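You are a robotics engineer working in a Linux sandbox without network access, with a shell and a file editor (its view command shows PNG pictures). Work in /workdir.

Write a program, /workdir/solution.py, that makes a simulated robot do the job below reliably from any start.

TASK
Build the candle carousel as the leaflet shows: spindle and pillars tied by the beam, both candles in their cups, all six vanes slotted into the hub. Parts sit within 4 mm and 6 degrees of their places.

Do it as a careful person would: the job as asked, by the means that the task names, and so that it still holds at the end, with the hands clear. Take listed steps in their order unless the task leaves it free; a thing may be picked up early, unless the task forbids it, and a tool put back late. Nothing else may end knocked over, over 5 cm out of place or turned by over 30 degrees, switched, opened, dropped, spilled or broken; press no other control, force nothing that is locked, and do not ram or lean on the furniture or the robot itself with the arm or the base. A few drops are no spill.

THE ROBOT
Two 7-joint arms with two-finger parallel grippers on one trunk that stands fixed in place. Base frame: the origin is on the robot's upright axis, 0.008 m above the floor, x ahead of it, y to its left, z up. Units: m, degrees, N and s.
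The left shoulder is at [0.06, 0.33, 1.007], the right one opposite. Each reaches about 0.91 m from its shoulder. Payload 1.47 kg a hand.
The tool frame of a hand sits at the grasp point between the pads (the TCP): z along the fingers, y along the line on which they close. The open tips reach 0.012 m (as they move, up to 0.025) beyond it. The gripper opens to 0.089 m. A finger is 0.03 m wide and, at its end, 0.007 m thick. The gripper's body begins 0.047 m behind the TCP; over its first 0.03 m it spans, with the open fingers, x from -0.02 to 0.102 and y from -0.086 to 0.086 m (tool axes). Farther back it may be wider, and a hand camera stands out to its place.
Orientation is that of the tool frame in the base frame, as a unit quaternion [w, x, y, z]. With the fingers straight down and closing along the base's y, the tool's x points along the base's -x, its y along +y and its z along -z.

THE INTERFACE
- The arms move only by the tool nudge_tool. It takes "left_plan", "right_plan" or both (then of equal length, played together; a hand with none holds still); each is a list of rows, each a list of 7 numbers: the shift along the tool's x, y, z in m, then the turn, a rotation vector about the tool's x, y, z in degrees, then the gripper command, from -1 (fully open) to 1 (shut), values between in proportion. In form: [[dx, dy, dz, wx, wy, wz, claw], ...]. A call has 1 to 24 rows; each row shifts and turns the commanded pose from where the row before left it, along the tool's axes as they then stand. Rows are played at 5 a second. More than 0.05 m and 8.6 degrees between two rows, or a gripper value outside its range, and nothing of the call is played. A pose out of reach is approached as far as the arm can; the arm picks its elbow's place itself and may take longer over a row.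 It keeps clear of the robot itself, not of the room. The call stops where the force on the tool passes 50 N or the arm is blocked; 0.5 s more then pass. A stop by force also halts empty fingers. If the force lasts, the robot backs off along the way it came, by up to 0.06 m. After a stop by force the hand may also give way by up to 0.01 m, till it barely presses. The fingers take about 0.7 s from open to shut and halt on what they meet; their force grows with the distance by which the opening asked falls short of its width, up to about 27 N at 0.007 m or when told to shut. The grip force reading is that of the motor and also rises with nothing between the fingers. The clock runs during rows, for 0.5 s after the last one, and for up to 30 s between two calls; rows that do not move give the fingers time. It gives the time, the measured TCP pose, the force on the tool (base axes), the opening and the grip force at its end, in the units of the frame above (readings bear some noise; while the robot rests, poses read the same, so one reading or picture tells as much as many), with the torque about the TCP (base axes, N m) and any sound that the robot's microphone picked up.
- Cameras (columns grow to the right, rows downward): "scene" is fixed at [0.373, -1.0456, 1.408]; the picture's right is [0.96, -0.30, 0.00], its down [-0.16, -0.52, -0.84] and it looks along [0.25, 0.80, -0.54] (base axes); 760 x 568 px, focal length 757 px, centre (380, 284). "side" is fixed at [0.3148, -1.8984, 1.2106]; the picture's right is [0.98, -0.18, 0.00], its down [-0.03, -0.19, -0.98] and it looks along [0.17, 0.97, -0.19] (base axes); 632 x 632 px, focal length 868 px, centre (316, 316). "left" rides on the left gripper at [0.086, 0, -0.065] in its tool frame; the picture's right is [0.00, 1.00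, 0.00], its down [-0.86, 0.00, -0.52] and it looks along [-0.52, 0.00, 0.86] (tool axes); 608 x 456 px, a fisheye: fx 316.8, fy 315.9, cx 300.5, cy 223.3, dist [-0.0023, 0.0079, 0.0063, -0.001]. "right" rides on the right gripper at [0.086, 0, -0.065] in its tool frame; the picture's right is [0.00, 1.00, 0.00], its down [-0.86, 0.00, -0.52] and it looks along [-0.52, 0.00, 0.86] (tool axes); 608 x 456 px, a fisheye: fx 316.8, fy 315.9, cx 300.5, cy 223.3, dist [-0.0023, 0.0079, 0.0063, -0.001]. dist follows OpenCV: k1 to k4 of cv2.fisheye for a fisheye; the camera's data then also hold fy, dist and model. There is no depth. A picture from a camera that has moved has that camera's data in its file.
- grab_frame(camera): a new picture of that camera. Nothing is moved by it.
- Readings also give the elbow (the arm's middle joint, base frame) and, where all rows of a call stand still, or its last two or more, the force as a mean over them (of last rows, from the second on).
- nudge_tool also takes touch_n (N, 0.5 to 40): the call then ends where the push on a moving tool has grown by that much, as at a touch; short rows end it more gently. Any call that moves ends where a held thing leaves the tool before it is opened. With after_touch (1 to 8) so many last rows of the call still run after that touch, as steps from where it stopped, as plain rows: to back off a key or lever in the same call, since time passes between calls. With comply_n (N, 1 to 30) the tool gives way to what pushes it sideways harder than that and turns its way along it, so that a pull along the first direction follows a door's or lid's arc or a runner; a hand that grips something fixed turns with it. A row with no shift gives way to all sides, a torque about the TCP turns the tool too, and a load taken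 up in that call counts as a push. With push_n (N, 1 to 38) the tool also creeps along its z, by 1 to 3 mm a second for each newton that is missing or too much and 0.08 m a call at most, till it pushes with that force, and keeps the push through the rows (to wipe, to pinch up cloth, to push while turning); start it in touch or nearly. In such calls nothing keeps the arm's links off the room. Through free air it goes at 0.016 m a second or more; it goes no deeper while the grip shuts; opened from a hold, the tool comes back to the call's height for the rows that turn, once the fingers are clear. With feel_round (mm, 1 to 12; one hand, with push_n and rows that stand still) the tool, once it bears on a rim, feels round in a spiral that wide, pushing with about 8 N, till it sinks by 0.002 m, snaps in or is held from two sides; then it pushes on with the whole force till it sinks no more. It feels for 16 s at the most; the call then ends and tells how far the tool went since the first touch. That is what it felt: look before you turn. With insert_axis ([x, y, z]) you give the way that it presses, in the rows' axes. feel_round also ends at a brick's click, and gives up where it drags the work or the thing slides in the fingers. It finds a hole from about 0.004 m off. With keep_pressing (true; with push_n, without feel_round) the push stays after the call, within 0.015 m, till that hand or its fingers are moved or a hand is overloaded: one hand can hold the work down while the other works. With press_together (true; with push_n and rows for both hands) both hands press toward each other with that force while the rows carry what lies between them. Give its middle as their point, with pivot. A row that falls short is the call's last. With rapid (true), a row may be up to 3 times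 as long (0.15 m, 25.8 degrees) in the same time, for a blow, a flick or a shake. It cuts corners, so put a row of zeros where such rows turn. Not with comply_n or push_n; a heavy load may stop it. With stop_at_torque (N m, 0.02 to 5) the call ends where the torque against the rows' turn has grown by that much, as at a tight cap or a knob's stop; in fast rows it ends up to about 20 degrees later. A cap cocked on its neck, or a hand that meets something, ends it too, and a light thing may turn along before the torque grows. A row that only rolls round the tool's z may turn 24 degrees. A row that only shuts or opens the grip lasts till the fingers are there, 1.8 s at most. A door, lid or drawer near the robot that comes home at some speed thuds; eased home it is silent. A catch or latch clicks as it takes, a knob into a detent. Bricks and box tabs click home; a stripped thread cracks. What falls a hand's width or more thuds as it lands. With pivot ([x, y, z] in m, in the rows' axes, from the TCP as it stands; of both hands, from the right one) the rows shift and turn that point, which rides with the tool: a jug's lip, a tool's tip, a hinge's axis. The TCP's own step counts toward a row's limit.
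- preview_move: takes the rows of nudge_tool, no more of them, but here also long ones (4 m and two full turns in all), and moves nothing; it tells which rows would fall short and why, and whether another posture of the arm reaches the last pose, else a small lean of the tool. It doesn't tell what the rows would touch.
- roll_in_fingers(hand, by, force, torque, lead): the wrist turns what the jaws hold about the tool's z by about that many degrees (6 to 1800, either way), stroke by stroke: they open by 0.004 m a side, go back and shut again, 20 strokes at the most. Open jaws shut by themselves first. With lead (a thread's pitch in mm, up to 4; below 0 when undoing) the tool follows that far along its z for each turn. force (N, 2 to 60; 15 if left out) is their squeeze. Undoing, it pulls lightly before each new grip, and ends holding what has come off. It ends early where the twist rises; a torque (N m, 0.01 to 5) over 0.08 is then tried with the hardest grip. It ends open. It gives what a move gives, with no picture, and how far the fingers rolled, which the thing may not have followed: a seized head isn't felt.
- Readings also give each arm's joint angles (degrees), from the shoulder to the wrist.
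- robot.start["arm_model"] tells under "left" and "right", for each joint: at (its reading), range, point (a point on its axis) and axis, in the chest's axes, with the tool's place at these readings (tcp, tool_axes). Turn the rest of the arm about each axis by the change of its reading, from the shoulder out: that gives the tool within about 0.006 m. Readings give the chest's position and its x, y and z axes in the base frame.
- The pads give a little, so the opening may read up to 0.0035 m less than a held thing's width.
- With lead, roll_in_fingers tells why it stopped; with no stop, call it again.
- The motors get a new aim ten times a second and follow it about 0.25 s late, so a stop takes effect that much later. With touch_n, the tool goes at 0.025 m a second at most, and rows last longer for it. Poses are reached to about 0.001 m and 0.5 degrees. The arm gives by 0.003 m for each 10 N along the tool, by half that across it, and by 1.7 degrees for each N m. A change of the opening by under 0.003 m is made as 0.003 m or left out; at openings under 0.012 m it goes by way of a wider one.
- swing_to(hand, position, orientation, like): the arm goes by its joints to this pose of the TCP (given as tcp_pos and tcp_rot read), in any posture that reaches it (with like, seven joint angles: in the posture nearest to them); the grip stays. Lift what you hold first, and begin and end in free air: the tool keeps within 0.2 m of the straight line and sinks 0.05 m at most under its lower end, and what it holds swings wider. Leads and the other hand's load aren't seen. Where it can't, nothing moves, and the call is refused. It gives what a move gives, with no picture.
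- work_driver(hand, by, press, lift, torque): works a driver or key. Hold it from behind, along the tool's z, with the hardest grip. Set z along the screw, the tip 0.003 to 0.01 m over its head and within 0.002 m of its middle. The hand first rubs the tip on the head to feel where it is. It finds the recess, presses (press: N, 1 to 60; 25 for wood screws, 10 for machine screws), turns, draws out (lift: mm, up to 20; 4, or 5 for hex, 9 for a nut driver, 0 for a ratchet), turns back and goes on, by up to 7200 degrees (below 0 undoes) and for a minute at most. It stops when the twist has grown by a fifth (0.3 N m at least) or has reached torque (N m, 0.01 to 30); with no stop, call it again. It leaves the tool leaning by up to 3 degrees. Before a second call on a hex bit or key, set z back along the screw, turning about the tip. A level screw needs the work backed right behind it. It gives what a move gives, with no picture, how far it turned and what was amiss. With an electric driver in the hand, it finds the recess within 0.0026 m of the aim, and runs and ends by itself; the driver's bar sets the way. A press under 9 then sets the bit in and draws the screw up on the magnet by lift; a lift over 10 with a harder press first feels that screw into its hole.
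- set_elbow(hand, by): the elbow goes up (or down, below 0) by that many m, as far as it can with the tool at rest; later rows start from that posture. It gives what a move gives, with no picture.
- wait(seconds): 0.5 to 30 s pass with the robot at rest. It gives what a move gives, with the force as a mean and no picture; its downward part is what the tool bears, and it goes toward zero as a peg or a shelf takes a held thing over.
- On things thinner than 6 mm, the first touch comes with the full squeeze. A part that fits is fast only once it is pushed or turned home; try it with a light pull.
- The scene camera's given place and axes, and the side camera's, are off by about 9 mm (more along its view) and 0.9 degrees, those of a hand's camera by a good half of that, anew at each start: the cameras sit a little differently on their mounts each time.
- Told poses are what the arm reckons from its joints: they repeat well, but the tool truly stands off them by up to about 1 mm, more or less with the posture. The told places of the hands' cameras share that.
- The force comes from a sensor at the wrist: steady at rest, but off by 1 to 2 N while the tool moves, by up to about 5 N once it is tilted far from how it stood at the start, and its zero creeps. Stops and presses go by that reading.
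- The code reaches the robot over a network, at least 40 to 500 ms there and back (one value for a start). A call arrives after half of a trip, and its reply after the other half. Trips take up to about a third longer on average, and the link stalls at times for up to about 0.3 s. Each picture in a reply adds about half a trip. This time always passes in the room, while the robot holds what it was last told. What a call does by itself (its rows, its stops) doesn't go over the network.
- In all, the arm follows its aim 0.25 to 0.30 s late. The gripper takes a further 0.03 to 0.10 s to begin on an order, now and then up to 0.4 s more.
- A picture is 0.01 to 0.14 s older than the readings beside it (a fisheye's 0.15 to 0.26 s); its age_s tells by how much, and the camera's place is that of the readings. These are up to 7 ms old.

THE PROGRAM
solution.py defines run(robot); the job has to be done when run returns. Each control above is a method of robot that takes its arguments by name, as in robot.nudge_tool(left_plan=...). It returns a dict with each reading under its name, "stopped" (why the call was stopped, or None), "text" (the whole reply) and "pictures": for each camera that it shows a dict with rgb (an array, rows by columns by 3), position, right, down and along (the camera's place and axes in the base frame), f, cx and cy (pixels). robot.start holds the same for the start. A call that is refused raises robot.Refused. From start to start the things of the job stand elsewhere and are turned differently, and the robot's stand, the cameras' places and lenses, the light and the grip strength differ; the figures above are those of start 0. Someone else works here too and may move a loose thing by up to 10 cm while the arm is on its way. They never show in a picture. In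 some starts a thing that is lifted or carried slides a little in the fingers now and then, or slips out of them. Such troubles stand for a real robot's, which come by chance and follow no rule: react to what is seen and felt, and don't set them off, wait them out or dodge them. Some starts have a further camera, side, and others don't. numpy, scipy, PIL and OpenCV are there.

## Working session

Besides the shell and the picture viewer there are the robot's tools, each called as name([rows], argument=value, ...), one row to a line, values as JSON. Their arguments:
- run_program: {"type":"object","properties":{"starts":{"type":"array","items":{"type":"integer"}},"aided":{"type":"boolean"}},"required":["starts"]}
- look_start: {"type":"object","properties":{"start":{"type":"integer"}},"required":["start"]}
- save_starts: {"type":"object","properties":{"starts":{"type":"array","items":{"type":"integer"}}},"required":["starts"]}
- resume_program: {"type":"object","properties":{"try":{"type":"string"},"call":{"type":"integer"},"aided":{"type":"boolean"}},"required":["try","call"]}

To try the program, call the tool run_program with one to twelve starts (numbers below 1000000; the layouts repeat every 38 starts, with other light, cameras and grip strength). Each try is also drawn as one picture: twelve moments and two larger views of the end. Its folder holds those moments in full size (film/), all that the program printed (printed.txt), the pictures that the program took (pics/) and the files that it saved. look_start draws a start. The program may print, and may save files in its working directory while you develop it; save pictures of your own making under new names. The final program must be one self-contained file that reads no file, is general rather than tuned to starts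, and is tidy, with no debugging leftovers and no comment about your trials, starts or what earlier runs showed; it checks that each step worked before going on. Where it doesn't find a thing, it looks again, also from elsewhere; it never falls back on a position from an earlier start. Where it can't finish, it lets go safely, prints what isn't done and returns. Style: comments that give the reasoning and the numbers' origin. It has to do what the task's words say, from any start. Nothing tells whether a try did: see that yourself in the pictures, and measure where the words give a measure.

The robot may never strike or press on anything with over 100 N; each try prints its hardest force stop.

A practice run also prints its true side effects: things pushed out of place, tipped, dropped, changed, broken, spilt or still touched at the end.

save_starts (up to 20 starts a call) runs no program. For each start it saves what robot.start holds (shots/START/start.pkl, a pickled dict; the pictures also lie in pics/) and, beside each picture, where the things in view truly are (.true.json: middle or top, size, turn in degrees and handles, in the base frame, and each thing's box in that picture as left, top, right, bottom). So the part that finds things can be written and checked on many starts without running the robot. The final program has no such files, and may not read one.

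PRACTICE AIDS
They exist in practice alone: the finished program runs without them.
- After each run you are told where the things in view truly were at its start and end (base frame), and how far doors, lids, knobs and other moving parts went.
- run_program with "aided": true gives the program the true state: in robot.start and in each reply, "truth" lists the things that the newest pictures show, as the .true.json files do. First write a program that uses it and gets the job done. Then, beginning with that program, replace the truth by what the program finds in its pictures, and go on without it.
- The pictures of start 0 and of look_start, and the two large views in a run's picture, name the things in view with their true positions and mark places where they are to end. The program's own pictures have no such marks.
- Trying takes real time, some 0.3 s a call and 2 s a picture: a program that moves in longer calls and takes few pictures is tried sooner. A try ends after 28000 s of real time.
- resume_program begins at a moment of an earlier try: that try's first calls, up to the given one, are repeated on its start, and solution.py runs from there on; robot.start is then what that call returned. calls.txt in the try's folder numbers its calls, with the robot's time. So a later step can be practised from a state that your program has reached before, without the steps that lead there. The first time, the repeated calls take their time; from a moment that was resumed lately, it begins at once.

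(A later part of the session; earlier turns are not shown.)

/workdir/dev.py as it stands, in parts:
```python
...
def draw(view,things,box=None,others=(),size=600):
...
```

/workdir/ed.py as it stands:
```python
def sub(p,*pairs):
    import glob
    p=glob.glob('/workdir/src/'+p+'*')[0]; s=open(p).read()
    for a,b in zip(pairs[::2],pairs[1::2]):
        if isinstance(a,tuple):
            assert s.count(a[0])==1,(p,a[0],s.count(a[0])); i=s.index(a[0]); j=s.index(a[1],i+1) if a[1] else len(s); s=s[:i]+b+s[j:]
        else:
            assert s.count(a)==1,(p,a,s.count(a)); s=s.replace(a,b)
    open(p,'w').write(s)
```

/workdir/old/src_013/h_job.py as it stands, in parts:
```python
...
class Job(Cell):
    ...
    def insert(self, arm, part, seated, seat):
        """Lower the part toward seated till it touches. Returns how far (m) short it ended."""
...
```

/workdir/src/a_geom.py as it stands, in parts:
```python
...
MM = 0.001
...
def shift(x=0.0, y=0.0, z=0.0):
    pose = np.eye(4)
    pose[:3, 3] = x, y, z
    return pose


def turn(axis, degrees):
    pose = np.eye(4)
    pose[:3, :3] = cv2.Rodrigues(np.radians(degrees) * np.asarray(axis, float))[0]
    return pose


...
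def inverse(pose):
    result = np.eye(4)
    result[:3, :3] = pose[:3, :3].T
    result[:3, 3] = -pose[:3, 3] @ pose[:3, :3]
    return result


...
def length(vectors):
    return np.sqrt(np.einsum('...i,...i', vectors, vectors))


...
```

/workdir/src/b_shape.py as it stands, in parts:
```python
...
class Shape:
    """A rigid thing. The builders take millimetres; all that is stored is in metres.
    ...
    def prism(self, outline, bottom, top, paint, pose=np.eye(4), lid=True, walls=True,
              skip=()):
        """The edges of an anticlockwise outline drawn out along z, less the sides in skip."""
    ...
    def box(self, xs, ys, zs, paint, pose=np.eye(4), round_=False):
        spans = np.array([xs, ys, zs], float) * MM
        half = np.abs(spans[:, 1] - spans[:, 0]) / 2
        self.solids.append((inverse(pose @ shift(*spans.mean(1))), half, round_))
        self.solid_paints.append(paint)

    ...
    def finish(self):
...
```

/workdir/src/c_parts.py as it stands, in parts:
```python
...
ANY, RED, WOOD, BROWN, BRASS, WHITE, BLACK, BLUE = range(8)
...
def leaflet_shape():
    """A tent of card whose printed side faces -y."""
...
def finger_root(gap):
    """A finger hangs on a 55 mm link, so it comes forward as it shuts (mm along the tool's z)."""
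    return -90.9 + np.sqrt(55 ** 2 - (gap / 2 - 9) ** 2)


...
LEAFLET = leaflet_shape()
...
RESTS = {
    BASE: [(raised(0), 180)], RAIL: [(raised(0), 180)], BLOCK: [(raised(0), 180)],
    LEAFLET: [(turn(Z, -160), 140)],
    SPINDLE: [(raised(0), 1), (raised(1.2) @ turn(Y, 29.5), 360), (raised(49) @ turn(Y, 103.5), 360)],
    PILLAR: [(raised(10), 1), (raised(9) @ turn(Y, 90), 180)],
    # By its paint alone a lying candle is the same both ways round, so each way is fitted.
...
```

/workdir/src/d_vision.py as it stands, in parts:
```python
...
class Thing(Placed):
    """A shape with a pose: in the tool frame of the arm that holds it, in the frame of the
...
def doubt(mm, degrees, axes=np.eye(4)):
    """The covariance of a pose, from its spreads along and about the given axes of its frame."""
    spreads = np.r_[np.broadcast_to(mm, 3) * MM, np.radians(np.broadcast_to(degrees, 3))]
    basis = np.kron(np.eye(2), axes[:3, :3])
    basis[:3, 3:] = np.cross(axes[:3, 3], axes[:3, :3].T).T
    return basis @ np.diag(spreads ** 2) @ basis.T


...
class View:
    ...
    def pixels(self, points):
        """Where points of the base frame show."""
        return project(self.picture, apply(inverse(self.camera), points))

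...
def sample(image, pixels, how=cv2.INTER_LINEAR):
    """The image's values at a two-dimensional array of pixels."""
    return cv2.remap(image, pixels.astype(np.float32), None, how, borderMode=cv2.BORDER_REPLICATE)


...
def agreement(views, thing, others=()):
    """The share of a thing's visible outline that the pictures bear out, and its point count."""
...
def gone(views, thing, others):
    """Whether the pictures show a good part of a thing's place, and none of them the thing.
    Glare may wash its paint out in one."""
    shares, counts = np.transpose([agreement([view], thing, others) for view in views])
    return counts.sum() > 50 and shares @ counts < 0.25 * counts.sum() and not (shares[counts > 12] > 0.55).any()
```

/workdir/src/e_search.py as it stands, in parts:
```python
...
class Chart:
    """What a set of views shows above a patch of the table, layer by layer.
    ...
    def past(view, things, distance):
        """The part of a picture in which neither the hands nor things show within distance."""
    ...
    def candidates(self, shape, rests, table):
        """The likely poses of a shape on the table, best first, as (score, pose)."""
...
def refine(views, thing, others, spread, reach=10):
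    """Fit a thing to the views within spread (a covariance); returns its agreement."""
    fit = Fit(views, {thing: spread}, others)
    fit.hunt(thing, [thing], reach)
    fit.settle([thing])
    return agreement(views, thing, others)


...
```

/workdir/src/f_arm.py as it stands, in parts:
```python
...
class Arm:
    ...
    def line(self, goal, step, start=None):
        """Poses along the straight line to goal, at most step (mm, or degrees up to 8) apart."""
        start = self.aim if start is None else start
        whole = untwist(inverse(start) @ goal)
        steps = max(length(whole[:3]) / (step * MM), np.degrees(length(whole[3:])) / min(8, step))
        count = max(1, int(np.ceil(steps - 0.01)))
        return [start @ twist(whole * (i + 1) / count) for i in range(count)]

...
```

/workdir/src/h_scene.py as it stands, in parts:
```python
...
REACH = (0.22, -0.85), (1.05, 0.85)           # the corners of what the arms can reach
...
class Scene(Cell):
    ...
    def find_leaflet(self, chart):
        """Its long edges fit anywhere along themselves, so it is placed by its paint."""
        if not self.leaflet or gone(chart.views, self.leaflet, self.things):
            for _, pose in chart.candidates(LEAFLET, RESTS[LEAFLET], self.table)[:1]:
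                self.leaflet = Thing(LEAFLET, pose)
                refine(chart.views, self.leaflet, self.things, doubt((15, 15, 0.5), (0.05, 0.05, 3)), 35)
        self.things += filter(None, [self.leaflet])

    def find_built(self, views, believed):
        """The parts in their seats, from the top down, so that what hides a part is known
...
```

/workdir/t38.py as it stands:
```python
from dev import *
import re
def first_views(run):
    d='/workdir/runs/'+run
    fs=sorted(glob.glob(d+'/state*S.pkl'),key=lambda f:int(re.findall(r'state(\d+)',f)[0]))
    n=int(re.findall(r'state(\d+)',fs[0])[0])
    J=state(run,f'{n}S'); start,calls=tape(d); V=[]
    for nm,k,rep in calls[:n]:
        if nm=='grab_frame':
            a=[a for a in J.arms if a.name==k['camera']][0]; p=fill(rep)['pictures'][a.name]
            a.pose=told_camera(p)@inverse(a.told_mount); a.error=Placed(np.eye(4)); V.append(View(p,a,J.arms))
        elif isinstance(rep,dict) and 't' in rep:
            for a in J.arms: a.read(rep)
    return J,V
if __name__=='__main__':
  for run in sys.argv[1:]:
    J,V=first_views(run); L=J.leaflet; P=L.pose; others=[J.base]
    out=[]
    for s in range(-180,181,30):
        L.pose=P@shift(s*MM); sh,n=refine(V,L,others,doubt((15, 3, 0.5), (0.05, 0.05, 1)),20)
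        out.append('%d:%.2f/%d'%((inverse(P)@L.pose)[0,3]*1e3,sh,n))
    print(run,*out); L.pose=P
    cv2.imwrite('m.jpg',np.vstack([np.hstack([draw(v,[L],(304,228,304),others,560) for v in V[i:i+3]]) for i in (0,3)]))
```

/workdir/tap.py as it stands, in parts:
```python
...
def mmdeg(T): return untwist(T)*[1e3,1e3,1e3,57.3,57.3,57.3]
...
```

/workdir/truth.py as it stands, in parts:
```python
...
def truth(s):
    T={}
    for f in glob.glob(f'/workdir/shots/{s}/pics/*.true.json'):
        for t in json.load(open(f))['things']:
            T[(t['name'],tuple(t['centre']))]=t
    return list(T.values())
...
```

View /workdir/m.jpg

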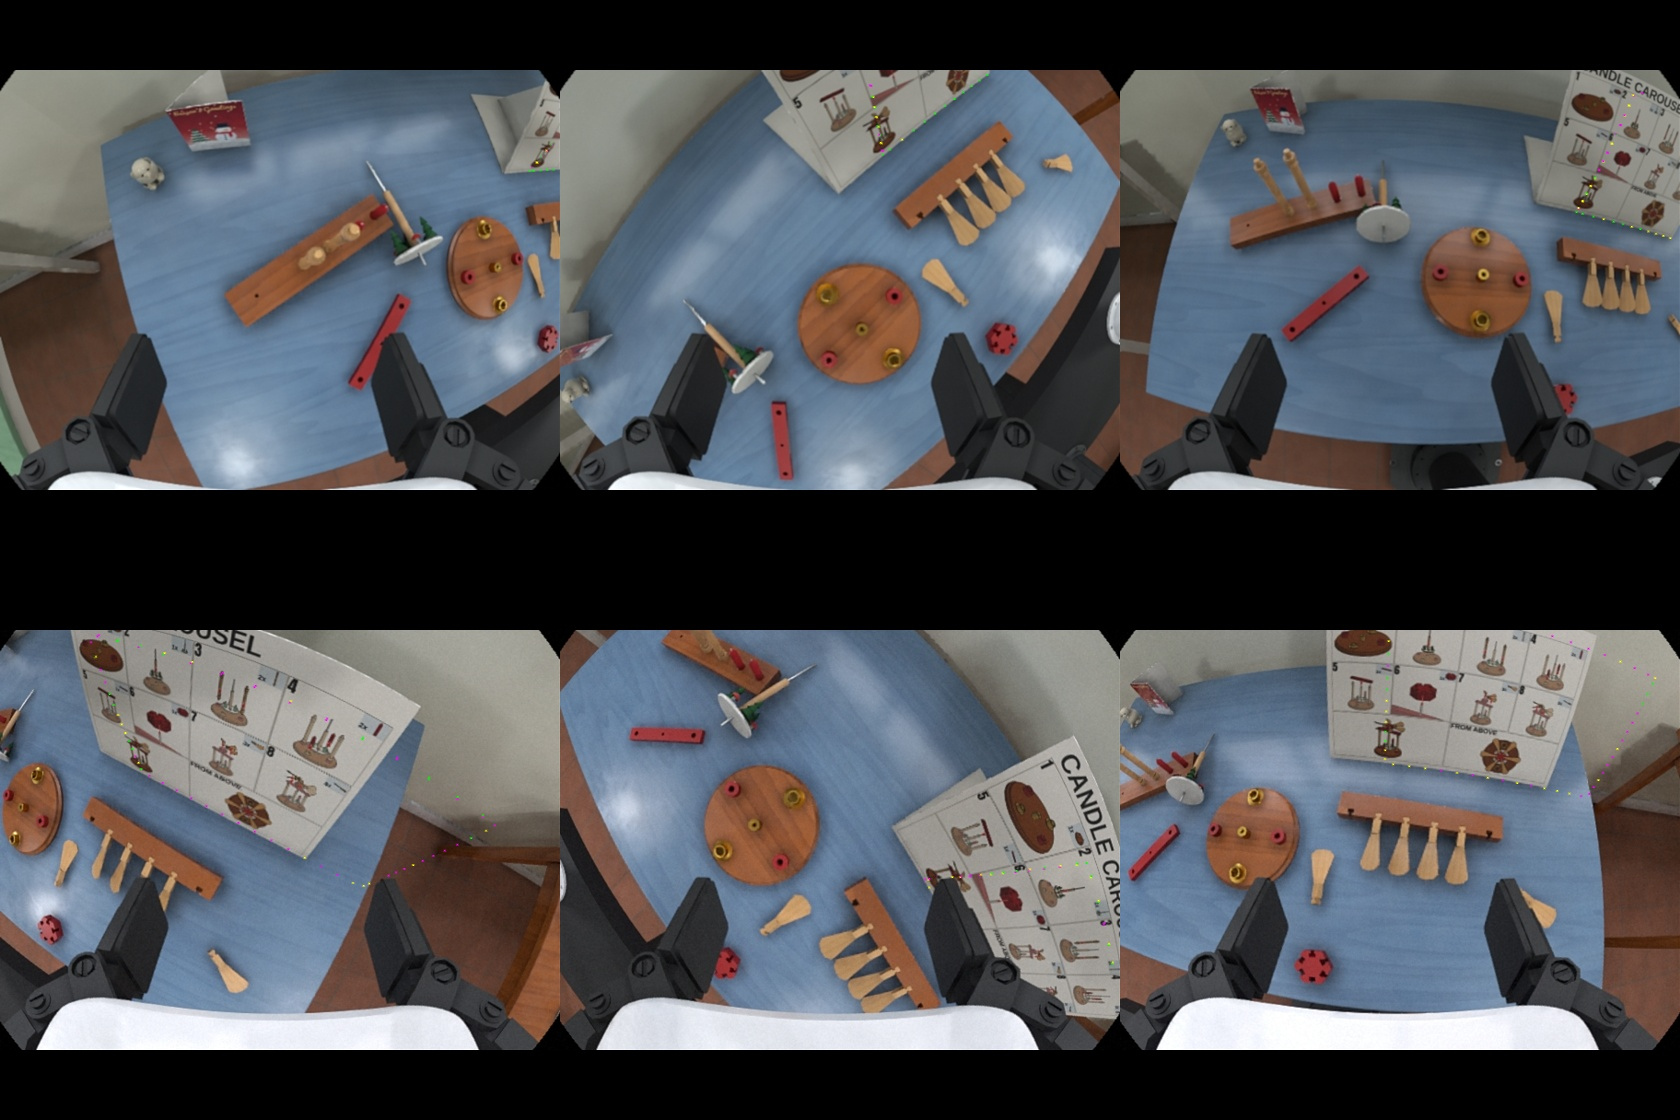

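```bash
cd /workdir && python - <<'E'
from ed import sub
sub('h_', ('    def find_leaflet(self, chart):', '    def find_built('), '''    def find_leaflet(self, chart):
        """Its long edges fit anywhere along themselves, and its ends fit the lines between its
        panels too, so it is fitted from several places along its length."""
        if not self.leaflet or gone(chart.views, self.leaflet, self.things):
            spread = doubt((15, 15, 0.5), (0.05, 0.05, 3))
            tries = [Thing(LEAFLET, pose @ shift(x=slide * MM)) for _, pose in
                     chart.candidates(LEAFLET, RESTS[LEAFLET], self.table)[:1] for slide in range(-140, 141, 35)]
            self.leaflet = max(tries, key=lambda thing: refine(chart.views, thing, self.things, spread, 35)[0],
                               default=self.leaflet)
        self.things += filter(None, [self.leaflet])

''')
E
grep -n "def find_leaflet" -A14 src/h_scene.py
cat > t39.py <<'E'
from t38 import *
runs=sorted((os.path.basename(d) for d in glob.glob('runs/02[1-9]*')),key=lambda r:int(r.split('start')[1])%38)
for run in runs[int(sys.argv[1])::2]:
    try: J,V=first_views(run)
    except Exception as e: print(run,e); continue
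    P=J.leaflet.pose; J.leaflet=None; J.things=[J.base]; t=time.time()
    J.find_leaflet(Chart(V,*REACH)); L=J.leaflet
    print(int(run.split('start')[1])%38,run,len(V),mmdeg(L.pose)[[0,1,5]].round(),mmdeg(inverse(P)@L.pose)[[0,1,5]].round(),'%.2f %d'%agreement(V,L,[J.base]),round(time.time()-t,1),flush=True)
E
(python t39.py 0 > o1.txt 2>&1 &  python t39.py 1 > o2.txt 2>&1; wait); sort -n o1.txt o2.txt
```

```text
186:    def find_leaflet(self, chart):
187-        """Its long edges fit anywhere along themselves, and its ends fit the lines between its
188-        panels too, so it is fitted from several places along its length."""
189-        if not self.leaflet or gone(chart.views, self.leaflet, self.things):
190-            spread = doubt((15, 15, 0.5), (0.05, 0.05, 3))
191-            tries = [Thing(LEAFLET, pose @ shift(x=slide * MM)) for _, pose in
192-                     chart.candidates(LEAFLET, RESTS[LEAFLET], self.table)[:1] for slide in range(-140, 141, 35)]
193-            self.leaflet = max(tries, key=lambda thing: refine(chart.views, thing, self.things, spread, 35)[0],
194-                               default=self.leaflet)
195-        self.things += filter(None, [self.leaflet])
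196-
197-    def find_built(self, views, believed):
198-        """The parts in their seats, from the top down, so that what hides a part is known
199-        before that part is judged. The spindle shows best whether the frame leans."""
200-        spindle = Thing(SPINDLE, SEATS[SPINDLE][0], bearer=self.base)
0 021_start0 6 [ 881. -406.  -83.] [-3. -0. -0.] 0.62 174 2.9
0 025_start76 6 [ 881. -399.  -83.] [-6. -0. -0.] 0.60 160 2.8
1 022_start1 6 [ 885. -400. -113.] [-138.    1.    1.] 0.61 150 2.4
1 025_start77 6 [ 882. -404. -113.] [-102.   -0.   -0.] 0.59 149 2.3
2 025_start78 6 [ 994. -244.  -89.] [-1.  0. -0.] 0.82 154 2.5
3 025_start79 6 [ 855. -145.  -81.] [-1. -0. -0.] 0.64 210 2.6
4 025_start80 6 [ 772. -406. -106.] [0. 1. 0.] 0.61 173 2.6
5 022_start5 6 [ 952. -225.  -72.] [ 0. -1.  0.] 0.76 179 2.6
6 022_start6 6 [ 820. -443. -102.] [-128.   -1.    0.] 0.55 152 2.5
6 023_start6 6 [ 820. -443. -102.] [-128.   -1.   -0.] 0.58 152 2.1
6 025_start82 6 [ 819. -443. -102.] [-128.   -0.    0.] 0.59 159 2.0
7 021_start7 6 [ 786. -299.  -98.] [ 6. -0. -0.] 0.55 208 2.6
7 025_start83 6 [ 787. -299.  -98.] [10. -0. -0.] 0.59 201 3.2
7 028_start83 6 [ 787. -298.  -98.] [-105.   -1.    0.] 0.60 200 2.7
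8 022_start8 6 [ 849. -156.  -78.] [-1. -0.  0.] 0.54 198 2.7
8 025_start84 6 [ 850. -155.  -78.] [ 0. -0.  0.] 0.60 234 3.0
9 022_start9 6 [ 888. -175.  -81.] [ 0. -0.  0.] 0.66 201 2.0
9 025_start85 6 [ 888. -175.  -81.] [ 0. -0.  0.] 0.70 208 3.2
10 022_start10 6 [ 936. -151.  -83.] [ 0. -0.  0.] 0.79 187 3.0
10 025_start86 6 [ 936. -150.  -83.] [ 1. -0. -0.] 0.74 196 2.9
11 022_start11 6 [ 865. -238.  -85.] [ 1. -0.  0.] 0.67 200 3.1
11 023_start11 6 [ 865. -238.  -85.] [ 1. -0.  0.] 0.66 199 3.4
11 026_start87 6 [ 866. -236.  -85.] [-1.  0.  0.] 0.60 200 2.6
12 022_start12 6 [ 910. -444.  -90.] [-13.  -0.   0.] 0.65 150 2.0
12 026_start88 6 [ 909. -457.  -90.] [-1. -0.  0.] 0.64 140 2.9
13 022_start13 6 [ 802. -174. -103.] [ 1. -0. -0.] 0.58 221 3.2
13 026_start89 6 [ 805. -164. -103.] [-7. -0. -0.] 0.61 229 3.2
14 022_start14 6 [ 829. -372. -103.] [-1. -0.  0.] 0.59 165 2.8
14 026_start90 6 [ 830. -371. -103.] [-129.   -0.    0.] 0.51 169 2.6
14 029_start90 6 [ 830. -371. -103.] [-1.  0. -0.] 0.58 168 2.4
15 022_start15 6 [ 887. -294.  -94.] [-1. -0.  0.] 0.67 176 1.8
15 026_start91 6 [ 888. -294.  -94.] [-1.  0. -0.] 0.67 178 2.8
16 022_start16 6 [961. -66. -90.] [-0.  0.  0.] 0.71 176 1.8
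16 026_start92 6 [959. -65. -90.] [-0. -0.  0.] 0.70 176 2.8
17 023_start17 6 [ 763. -582.  -89.] [95.  1. -0.] 0.51 119 2.2
17 026_start93 6 [ 763. -581.  -88.] [87.  1.  0.] 0.52 119 1.8
18 023_start18 6 [ 907. -250.  -77.] [ 1. -0.  0.] 0.64 183 2.1
18 026_start94 6 [ 905. -249.  -77.] [ 2. -0.  0.] 0.58 191 3.0
19 023_start19 6 [880. -76. -71.] [3. 0. 0.] 0.59 210 3.0
19 026_start95 6 [880. -72. -71.] [-101.    0.   -0.] 0.65 219 2.6
20 023_start20 6 [ 860. -251.  -75.] [ 1. -0.  0.] 0.55 205 2.6
20 026_start96 6 [ 859. -251.  -75.] [ 1. -0. -0.] 0.62 205 2.9
021_start1 list index out of range
021_start2 list index out of range
021_start3 list index out of range
021_start4 list index out of range
021_start5 list index out of range
021_start6 list index out of range
21 023_start21 6 [ 822. -265.  -74.] [-11.   0.   0.] 0.53 196 2.7
21 024_start21 6 [ 823. -271.  -75.] [-5. -0. -0.] 0.52 193 2.5
21 026_start97 6 [ 822. -269.  -74.] [-2. -0. -0.] 0.55 210 2.8
21 027_start97 6 [ 824. -276.  -74.] [ 1. -1. -0.] 0.59 206 2.8
22 023_start22 6 [ 882. -262.  -94.] [ 0. -0. -0.] 0.74 189 2.9
22 026_start98 6 [ 883. -262.  -94.] [-0. -0.  0.] 0.69 197 2.3
23 023_start23 6 [ 823. -398. -101.] [-0.  0.  0.] 0.60 159 2.7
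24 023_start24 6 [ 990. -242.  -89.] [ 0. -0.  0.] 0.85 158 2.3
25 023_start25 6 [ 802. -287.  -79.] [ 3. -0.  0.] 0.56 204 2.8
26 023_start26 6 [ 873. -202.  -95.] [-0. -0. -0.] 0.65 204 2.8
27 024_start27 6 [ 924. -320.  -88.] [-7. -0.  0.] 0.66 170 2.7
27 025_start27 6 [ 924. -326.  -88.] [-1. -0. -0.] 0.66 171 2.9
28 024_start28 6 [ 990. -212.  -84.] [-0.  0.  0.] 0.74 165 2.7
29 024_start29 6 [ 935. -180.  -87.] [-0.  0. -0.] 0.70 165 2.8
30 024_start30 6 [ 944. -416. -105.] [-0. -0. -0.] 0.71 130 2.2
31 024_start31 6 [ 918. -477. -100.] [ 0. -1. -0.] 0.82 131 2.8
32 024_start32 6 [ 735. -219.  -85.] [-6.  1. -0.] 0.69 223 2.5
33 024_start33 6 [ 972. -223. -102.] [-1. -0.  0.] 0.79 162 2.9
34 024_start34 6 [ 865. -214. -107.] [-107.   -1.   -0.] 0.71 198 2.0
35 024_start35 6 [ 825. -292.  -84.] [ 0. -0.  0.] 0.54 194 2.1
36 024_start36 6 [ 946. -291.  -87.] [ 3. -0.  0.] 0.76 164 2.4
37 024_start37 6 [ 894. -295.  -99.] [-133.   -1.   -0.] 0.66 182 1.8
37 025_start37 6 [ 894. -295.  -99.] [-0.  0.  0.] 0.67 182 2.8
```

```bash
cd /workdir && python t38.py 022_start6 026_start93 023_start17; python - <<'E'
from truth import truth
import collections
for s in range(38):
    T=truth(s)
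    print(s,[(t['name'],t['centre'][:2]) for t in T if t['name'].split()[-1] not in ('vane','pillar','candle','beam','hub','spindle','base','rail','block','leaflet')])
E
```

```text
022_start6 -140:0.57/152 -127:0.55/151 -127:0.60/151 -132:0.55/153 -42:0.48/129 -31:0.46/124 1:0.40/117 1:0.35/117 77:0.35/93 85:0.43/94 119:0.29/76 145:0.33/80 175:0.34/74
026_start93 -163:0.26/206 -142:0.27/201 -98:0.32/187 -72:0.36/182 -35:0.46/164 -26:0.45/163 -9:0.42/156 -28:0.41/163 86:0.49/119 92:0.50/116 119:0.45/107 127:0.45/105 188:0.36/88
023_start17 -174:0.24/209 -139:0.27/200 -102:0.30/190 -70:0.40/166 -36:0.42/166 -17:0.42/156 -1:0.49/154 -26:0.45/164 79:0.41/125 95:0.49/119 126:0.43/103 137:0.41/103 193:0.43/85
0 []
1 []
2 []
3 []
4 []
5 []
6 []
7 []
8 []
9 []
10 []
11 []
12 []
13 []
14 []
15 []
16 []
17 []
18 []
19 []
20 []
21 []
22 []
23 []
24 []
25 []
26 []
27 []
28 []
29 []
30 []
31 []
32 []
33 []
34 []
35 []
36 []
37 []
```

View /workdir/m.jpg

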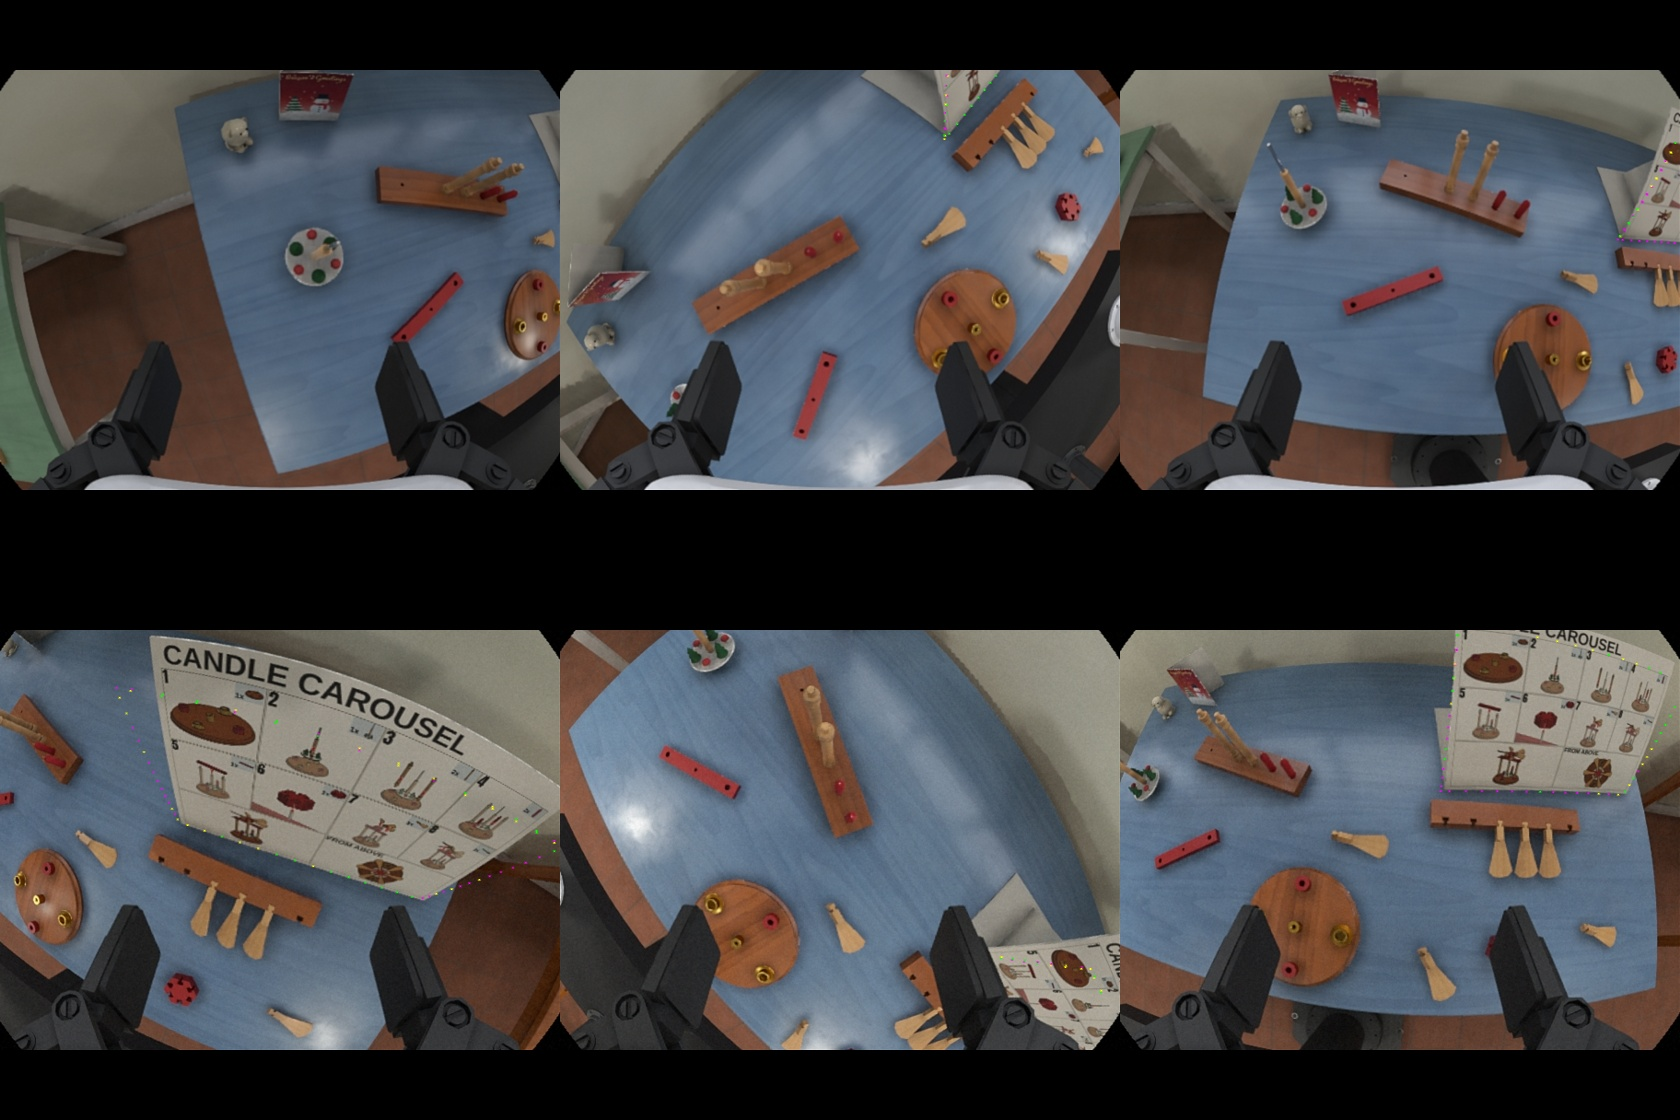

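```bash
cd /workdir && cat > t40.py <<'E'
from t38 import *
def mk(lean,h,y0=-96):
    shape = Shape('leaflet'); front = shift(y=y0 * MM) @ turn(X, -lean); n=h/np.cos(np.radians(lean))
    shape.prism([(-210, 0), (210, 0), (210, 2), (-210, 2)], 0, n, WHITE, front)
    shape.box((-210, 210), (0, 3), (0, n), WHITE, front)
    return shape.finish()
for run in sys.argv[1:]:
    J,V=first_views(run); P=J.leaflet.pose; others=[J.base]; best=(0,)
    for lean in (0,4,8,10,12,14,16,20):
        out=[]
        for h in (245,255,260,265,275,285,295):
            L=Thing(mk(lean,h),P); sh,n=refine(V,L,others,doubt((8, 8, 0.5), (0.05, 0.05, 1)),25); out.append('%.2f'%sh)
            if sh>best[0]: best=sh,L,lean,h
        print(run,lean,*out)
    print(best[2:],mmdeg(inverse(P)@best[1].pose))
    cv2.imwrite('m.jpg',np.vstack([np.hstack([draw(v,[best[1]],(304,228,304),others,800)[100:700] for v in (V[3],V[5])])]))
E
python t40.py 028_start83 023_start17
```

```text
028_start83 0 0.57 0.54 0.53 0.51 0.50 0.54 0.50
028_start83 4 0.44 0.45 0.44 0.48 0.39 0.44 0.42
028_start83 8 0.48 0.50 0.42 0.43 0.51 0.47 0.41
028_start83 10 0.47 0.47 0.42 0.43 0.48 0.49 0.45
028_start83 12 0.50 0.48 0.43 0.48 0.51 0.46 0.52
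028_start83 14 0.47 0.46 0.48 0.49 0.51 0.49 0.50
028_start83 16 0.43 0.51 0.49 0.42 0.48 0.50 0.51
028_start83 20 0.49 0.53 0.55 0.50 0.50 0.51 0.53
(0, 245) [-4.15 -0.42  0.92  0.    0.01  0.22]
023_start17 0 0.48 0.53 0.42 0.51 0.55 0.52 0.51
023_start17 4 0.40 0.47 0.47 0.44 0.38 0.46 0.40
023_start17 8 0.44 0.39 0.38 0.42 0.42 0.48 0.48
023_start17 10 0.42 0.42 0.38 0.43 0.48 0.50 0.39
023_start17 12 0.45 0.45 0.39 0.43 0.38 0.40 0.41
023_start17 14 0.43 0.53 0.54 0.42 0.49 0.42 0.38
023_start17 16 0.44 0.48 0.40 0.44 0.48 0.42 0.47
023_start17 20 0.52 0.43 0.54 0.54 0.45 0.42 0.44
(0, 275) [-7.85  2.56  0.23  0.   -0.    0.05]
```

View /workdir/m.jpg

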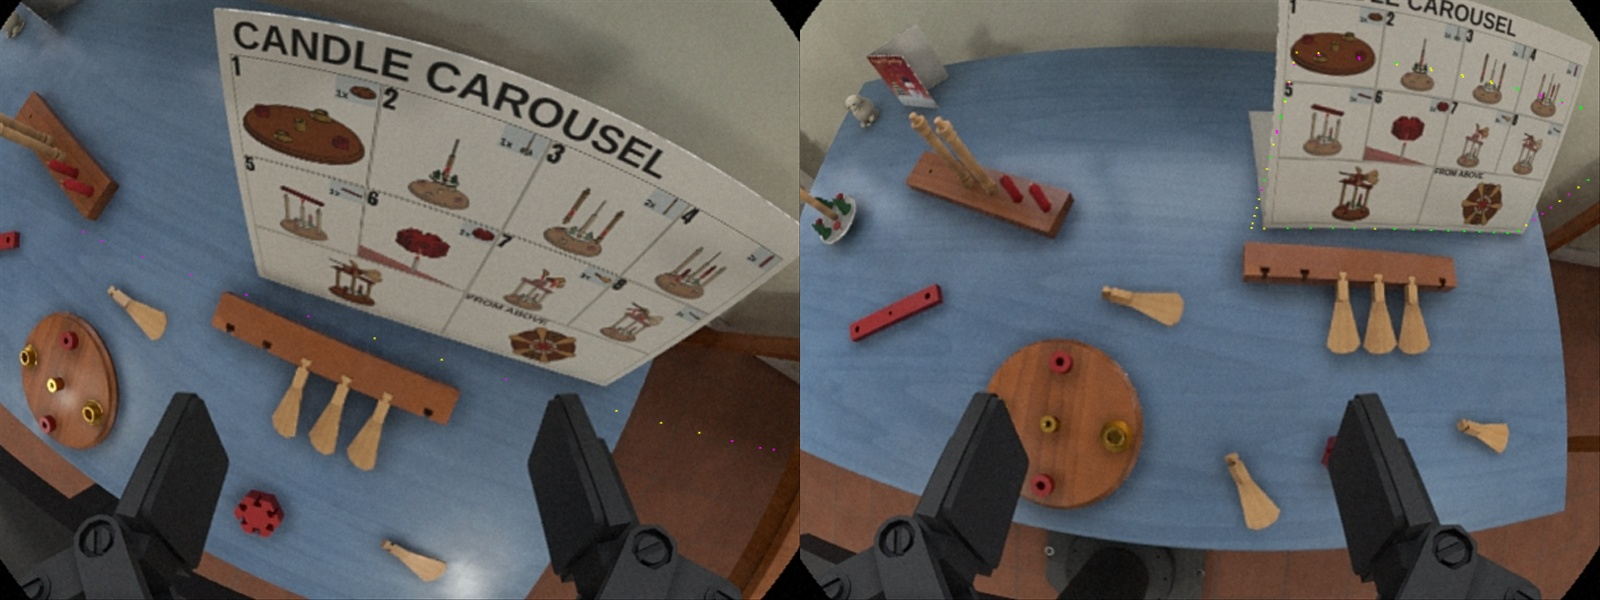

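```bash
cd /workdir && sed -i 's/(0,4,8,10,12,14,16,20)/(24,26,27,28,29,30,32,35)/; s/(245,255,260,265,275,285,295)/(255,259,262,264,266,270)/' t40.py && python t40.py 025_start83 024_start32 023_start17
```

```text
025_start83 24 0.65 0.59 0.65 0.62 0.57 0.59
025_start83 26 0.66 0.69 0.67 0.66 0.65 0.67
025_start83 27 0.68 0.72 0.74 0.74 0.73 0.75
025_start83 28 0.79 0.78 0.77 0.78 0.77 0.82
025_start83 29 0.89 0.86 0.88 0.90 0.91 0.89
025_start83 30 0.87 0.92 0.93 0.89 0.92 0.90
025_start83 32 0.77 0.80 0.78 0.76 0.77 0.80
025_start83 35 0.73 0.70 0.72 0.74 0.72 0.73
(30, 262) [10.98 -0.61  2.38  0.02  0.01  0.05]
024_start32 24 0.70 0.68 0.68 0.70 0.75 0.72
024_start32 26 0.72 0.74 0.71 0.69 0.70 0.69
024_start32 27 0.72 0.71 0.71 0.72 0.74 0.66
024_start32 28 0.68 0.76 0.77 0.76 0.72 0.71
024_start32 29 0.79 0.81 0.74 0.79 0.87 0.57
024_start32 30 0.82 0.82 0.88 0.67 0.71 0.79
024_start32 32 0.52 0.64 0.67 0.61 0.62 0.64
024_start32 35 0.60 0.64 0.67 0.62 0.64 0.69
(30, 262) [-7.5  -0.37  2.68  0.02 -0.04 -0.07]
023_start17 24 0.59 0.50 0.61 0.57 0.51 0.53
023_start17 26 0.55 0.59 0.56 0.55 0.57 0.52
023_start17 27 0.58 0.53 0.54 0.52 0.58 0.56
023_start17 28 0.65 0.59 0.64 0.60 0.57 0.67
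023_start17 29 0.72 0.66 0.70 0.65 0.66 0.70
023_start17 30 0.64 0.74 0.72 0.73 0.71 0.72
023_start17 32 0.63 0.64 0.60 0.61 0.70 0.62
023_start17 35 0.67 0.60 0.63 0.61 0.65 0.55
(30, 259) [11.29  2.25  1.17 -0.03  0.02 -0.11]
```

View /workdir/m.jpg

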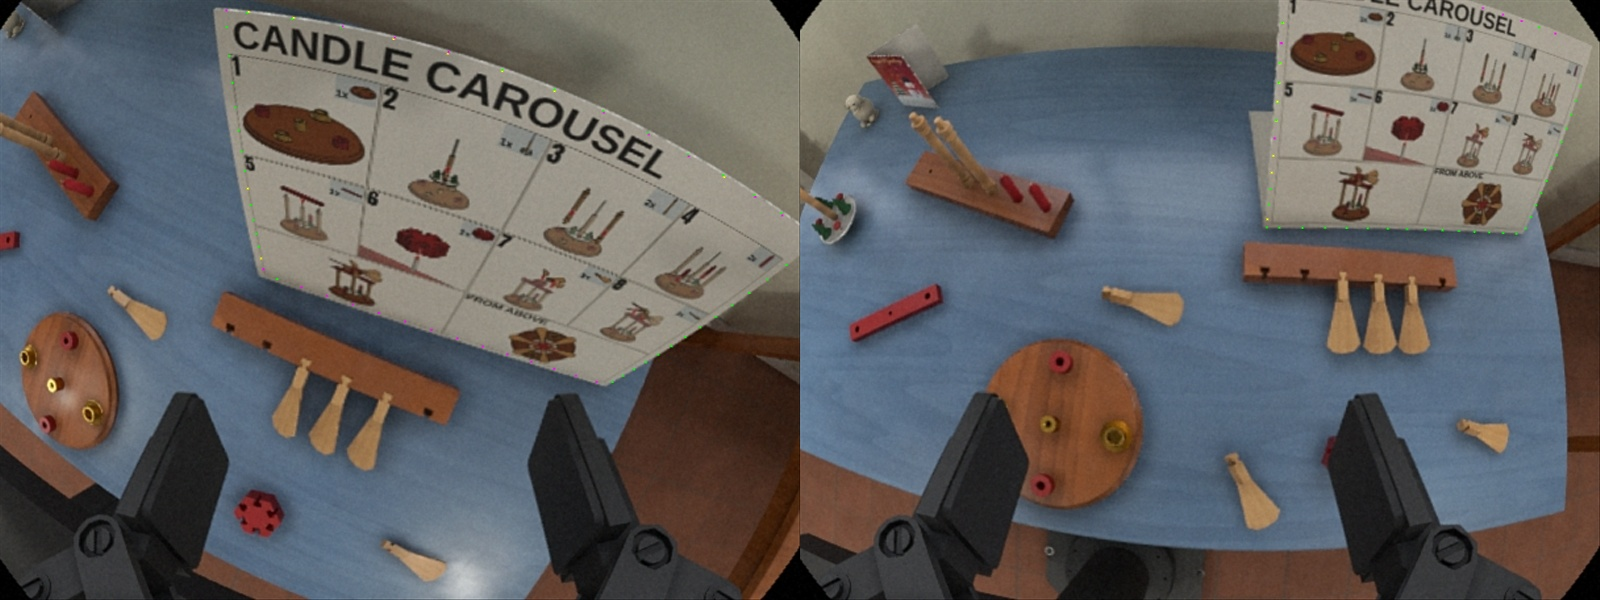

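```bash
cd /workdir && python - <<'E'
from ed import sub
sub('c_', ('def leaflet_shape():', 'def finger_root('), '''def leaflet_shape():
    """A card that leans back on a foot and a prop; its printed side faces -y."""
    shape = Shape('leaflet')
    front = shift(0, -96 * MM, 2.5 * MM) @ turn(X, -30)
    shape.prism([(-210, 0), (210, 0), (210, 2), (-210, 2)], 0, 301, WHITE, front)
    # Its lower edge stands out against the table; the rest is as pale as the wall behind it.
    shape.box((-210, 210), (0, 3), (0, 30), WHITE, front)
    shape.box((-210, 210), (0, 3), (30, 301), ANY, front)
    shape.box((-210, 210), (-92, 97), (0, 2), ANY)
    shape.box((-210, 210), (-3, 0), (0, 255), ANY, shift(y=97 * MM) @ turn(X, 9))
    return shape.finish()


''')
E
sed -i "s/glob.glob('runs\/02\[1-9\]\*')/glob.glob('runs\/02[2-9]*')/" t39.py
(python t39.py 0 > o1.txt 2>&1 &  python t39.py 1 > o2.txt 2>&1; wait); sort -n o1.txt o2.txt | cut -d' ' -f1,4-
```

```text
0 [ 881. -412.  -83.] [ 6. -2. -0.] 0.94 146 3.2
1 [ 881. -403. -113.] [-133.   -3.    0.] 0.90 140 2.7
1 [ 879. -405. -113.] [-100.   -3.    0.] 0.98 140 2.5
2 [ 991. -245.  -89.] [ 1. -3.  0.] 0.97 149 2.8
3 [ 855. -145.  -81.] [-1. -1. -0.] 0.91 196 3.2
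4 [ 768. -405. -106.] [ 1. -3.  0.] 0.94 161 2.7
5 [ 951. -225.  -72.] [ 0. -2.  0.] 0.93 171 2.7
6 [ 818. -444. -102.] [-127.   -2.    0.] 0.96 139 2.5
6 [ 818. -444. -102.] [-127.   -3.    0.] 0.95 139 2.7
6 [ 817. -444. -102.] [-127.   -2.    0.] 0.96 148 2.7
7 [ 786. -300.  -97.] [11. -1.  0.] 0.95 176 2.9
7 [ 786. -299.  -98.] [-104.   -2.    0.] 0.94 176 3.0
8 [ 848. -155.  -79.] [-2. -1. -0.] 0.96 185 2.3
8 [ 849. -155.  -78.] [-0. -1. -0.] 0.95 213 2.7
9 [ 887. -174.  -81.] [-2. -1. -0.] 0.93 192 1.7
9 [ 887. -174.  -81.] [-1. -1. -0.] 0.95 195 2.9
10 [ 934. -150.  -83.] [-0. -2. -0.] 0.96 167 2.4
10 [ 934. -149.  -83.] [-0. -2. -0.] 0.86 184 2.6
11 [ 864. -239.  -85.] [ 2. -1.  0.] 0.94 190 2.3
11 [ 864. -239.  -85.] [ 2. -1. -0.] 0.94 190 2.1
11 [ 866. -238.  -85.] [ 1. -1.  0.] 0.97 187 2.1
12 [ 908. -460.  -90.] [ 3. -2.  0.] 0.93 135 1.8
12 [ 907. -460.  -90.] [ 3. -2. -0.] 0.93 128 2.1
13 [ 803. -167. -103.] [-6. -1.  0.] 0.97 202 2.3
13 [ 804. -167. -103.] [-3. -1. -0.] 0.94 205 1.4
14 [ 828. -373. -103.] [ 1. -2.  0.] 0.93 154 2.2
14 [ 828. -373. -103.] [-127.   -2.    0.] 0.92 153 1.7
14 [ 828. -373. -103.] [ 1. -1.  0.] 0.93 154 2.0
15 [ 886. -299.  -94.] [ 4. -1.  0.] 0.92 163 2.2
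15 [ 886. -298.  -94.] [ 3. -2.  0.] 0.98 166 2.0
16 [958. -65. -90.] [-1. -2.  0.] 0.95 162 2.0
16 [957. -65. -90.] [ 0. -3.  0.] 0.95 163 2.1
17 [ 759. -494.  -88.] [ 6. -0.  0.] 0.94 140 1.9
17 [ 760. -493.  -88.] [-1. -0.  0.] 0.94 142 1.7
18 [ 905. -250.  -77.] [ 1. -1.  0.] 0.87 176 2.0
18 [ 904. -250.  -77.] [ 3. -2. -0.] 0.89 181 2.1
19 [877. -72. -71.] [-2. -1. -0.] 0.95 197 2.0
19 [878. -70. -71.] [-104.   -1.   -0.] 0.95 204 2.2
20 [ 859. -251.  -75.] [ 1. -1. -0.] 0.93 190 1.9
20 [ 858. -251.  -75.] [ 1. -1. -0.] 0.95 189 2.1
21 [ 824. -277.  -74.] [ 1. -1.  0.] 0.94 183 2.4
21 [ 824. -276.  -75.] [ 1. -1. -0.] 0.95 181 1.7
21 [ 824. -276.  -74.] [ 5. -0. -0.] 0.93 193 2.1
21 [ 824. -275.  -74.] [ 0. -1. -0.] 0.90 194 1.7
22 [ 881. -264.  -94.] [ 2. -2.  0.] 0.96 175 2.4
22 [ 882. -264.  -94.] [ 2. -1.  0.] 0.98 182 2.1
23 [ 822. -400. -100.] [ 1. -1.  0.] 0.89 147 1.5
24 [ 988. -243.  -89.] [ 1. -2.  0.] 0.97 150 1.9
25 [ 801. -285.  -79.] [ 0. -0.  0.] 0.92 177 1.9
26 [ 872. -202.  -95.] [-0. -1. -0.] 0.97 190 2.4
27 [ 922. -328.  -88.] [ 1. -2.  0.] 0.96 159 2.1
27 [ 922. -328.  -88.] [ 0. -2.  0.] 0.96 163 2.1
28 [ 987. -213.  -84.] [ 0. -2.  0.] 0.98 155 1.7
29 [ 933. -180.  -87.] [ 0. -1. -0.] 0.95 153 2.0
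30 [ 942. -418. -105.] [ 3. -2.  0.] 0.98 121 1.6
31 [ 916. -478. -100.] [ 1. -3. -0.] 0.97 123 2.1
32 [ 734. -218.  -85.] [-7.  0. -0.] 0.91 203 2.3
33 [ 970. -223. -102.] [-1. -2.  0.] 0.87 153 1.9
34 [ 864. -214. -107.] [-107.   -2.    0.] 0.96 183 2.0
35 [ 825. -293.  -84.] [ 1. -1.  0.] 0.91 177 1.9
36 [ 945. -292.  -87.] [ 4. -1.  0.] 0.88 154 2.1
37 [ 892. -298.  -99.] [-129.   -3.    0.] 0.98 167 2.1
37 [ 892. -298.  -99.] [ 3. -2.  0.] 0.98 167 1.2
```

```bash
cd /workdir; cat > t41.py <<'E'
from t38 import *
runs={int(d.split('start')[1])%38:os.path.basename(d) for d in sorted(glob.glob('runs/02[2-6]*'))}
ims=[]
for s in sorted(runs):
    J,V=first_views(runs[s])
    g=np.stack(np.meshgrid(np.arange(1.2,.2,-.005),np.arange(.85,-.85,-.005),indexing='ij'),-1); P=np.insert(g,2,J.table.height+.01,-1)
    A=[]
    for v in V:
        px=v.pixels(P); c=sample(v.picture['rgb'],px).astype(float); c[sample(Chart.past(v,[],.4),px)<.9]=np.nan; A.append(c)
    im=np.nan_to_num(np.nanmedian(A,0)).astype(np.uint8)[...,::-1].copy(); cv2.putText(im,str(s),(3,195),0,.5,(0,255,255)); cv2.line(im,(0,90),(340,90),(0,255,255)); ims.append(im)
ims+=[ims[0]*0]*(40-len(ims))
cv2.imwrite('m.jpg',np.vstack([np.hstack(ims[i:i+5]) for i in range(0,40,5)]))
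E
python t41.py 2>/dev/null
```

```text
(no output)
```

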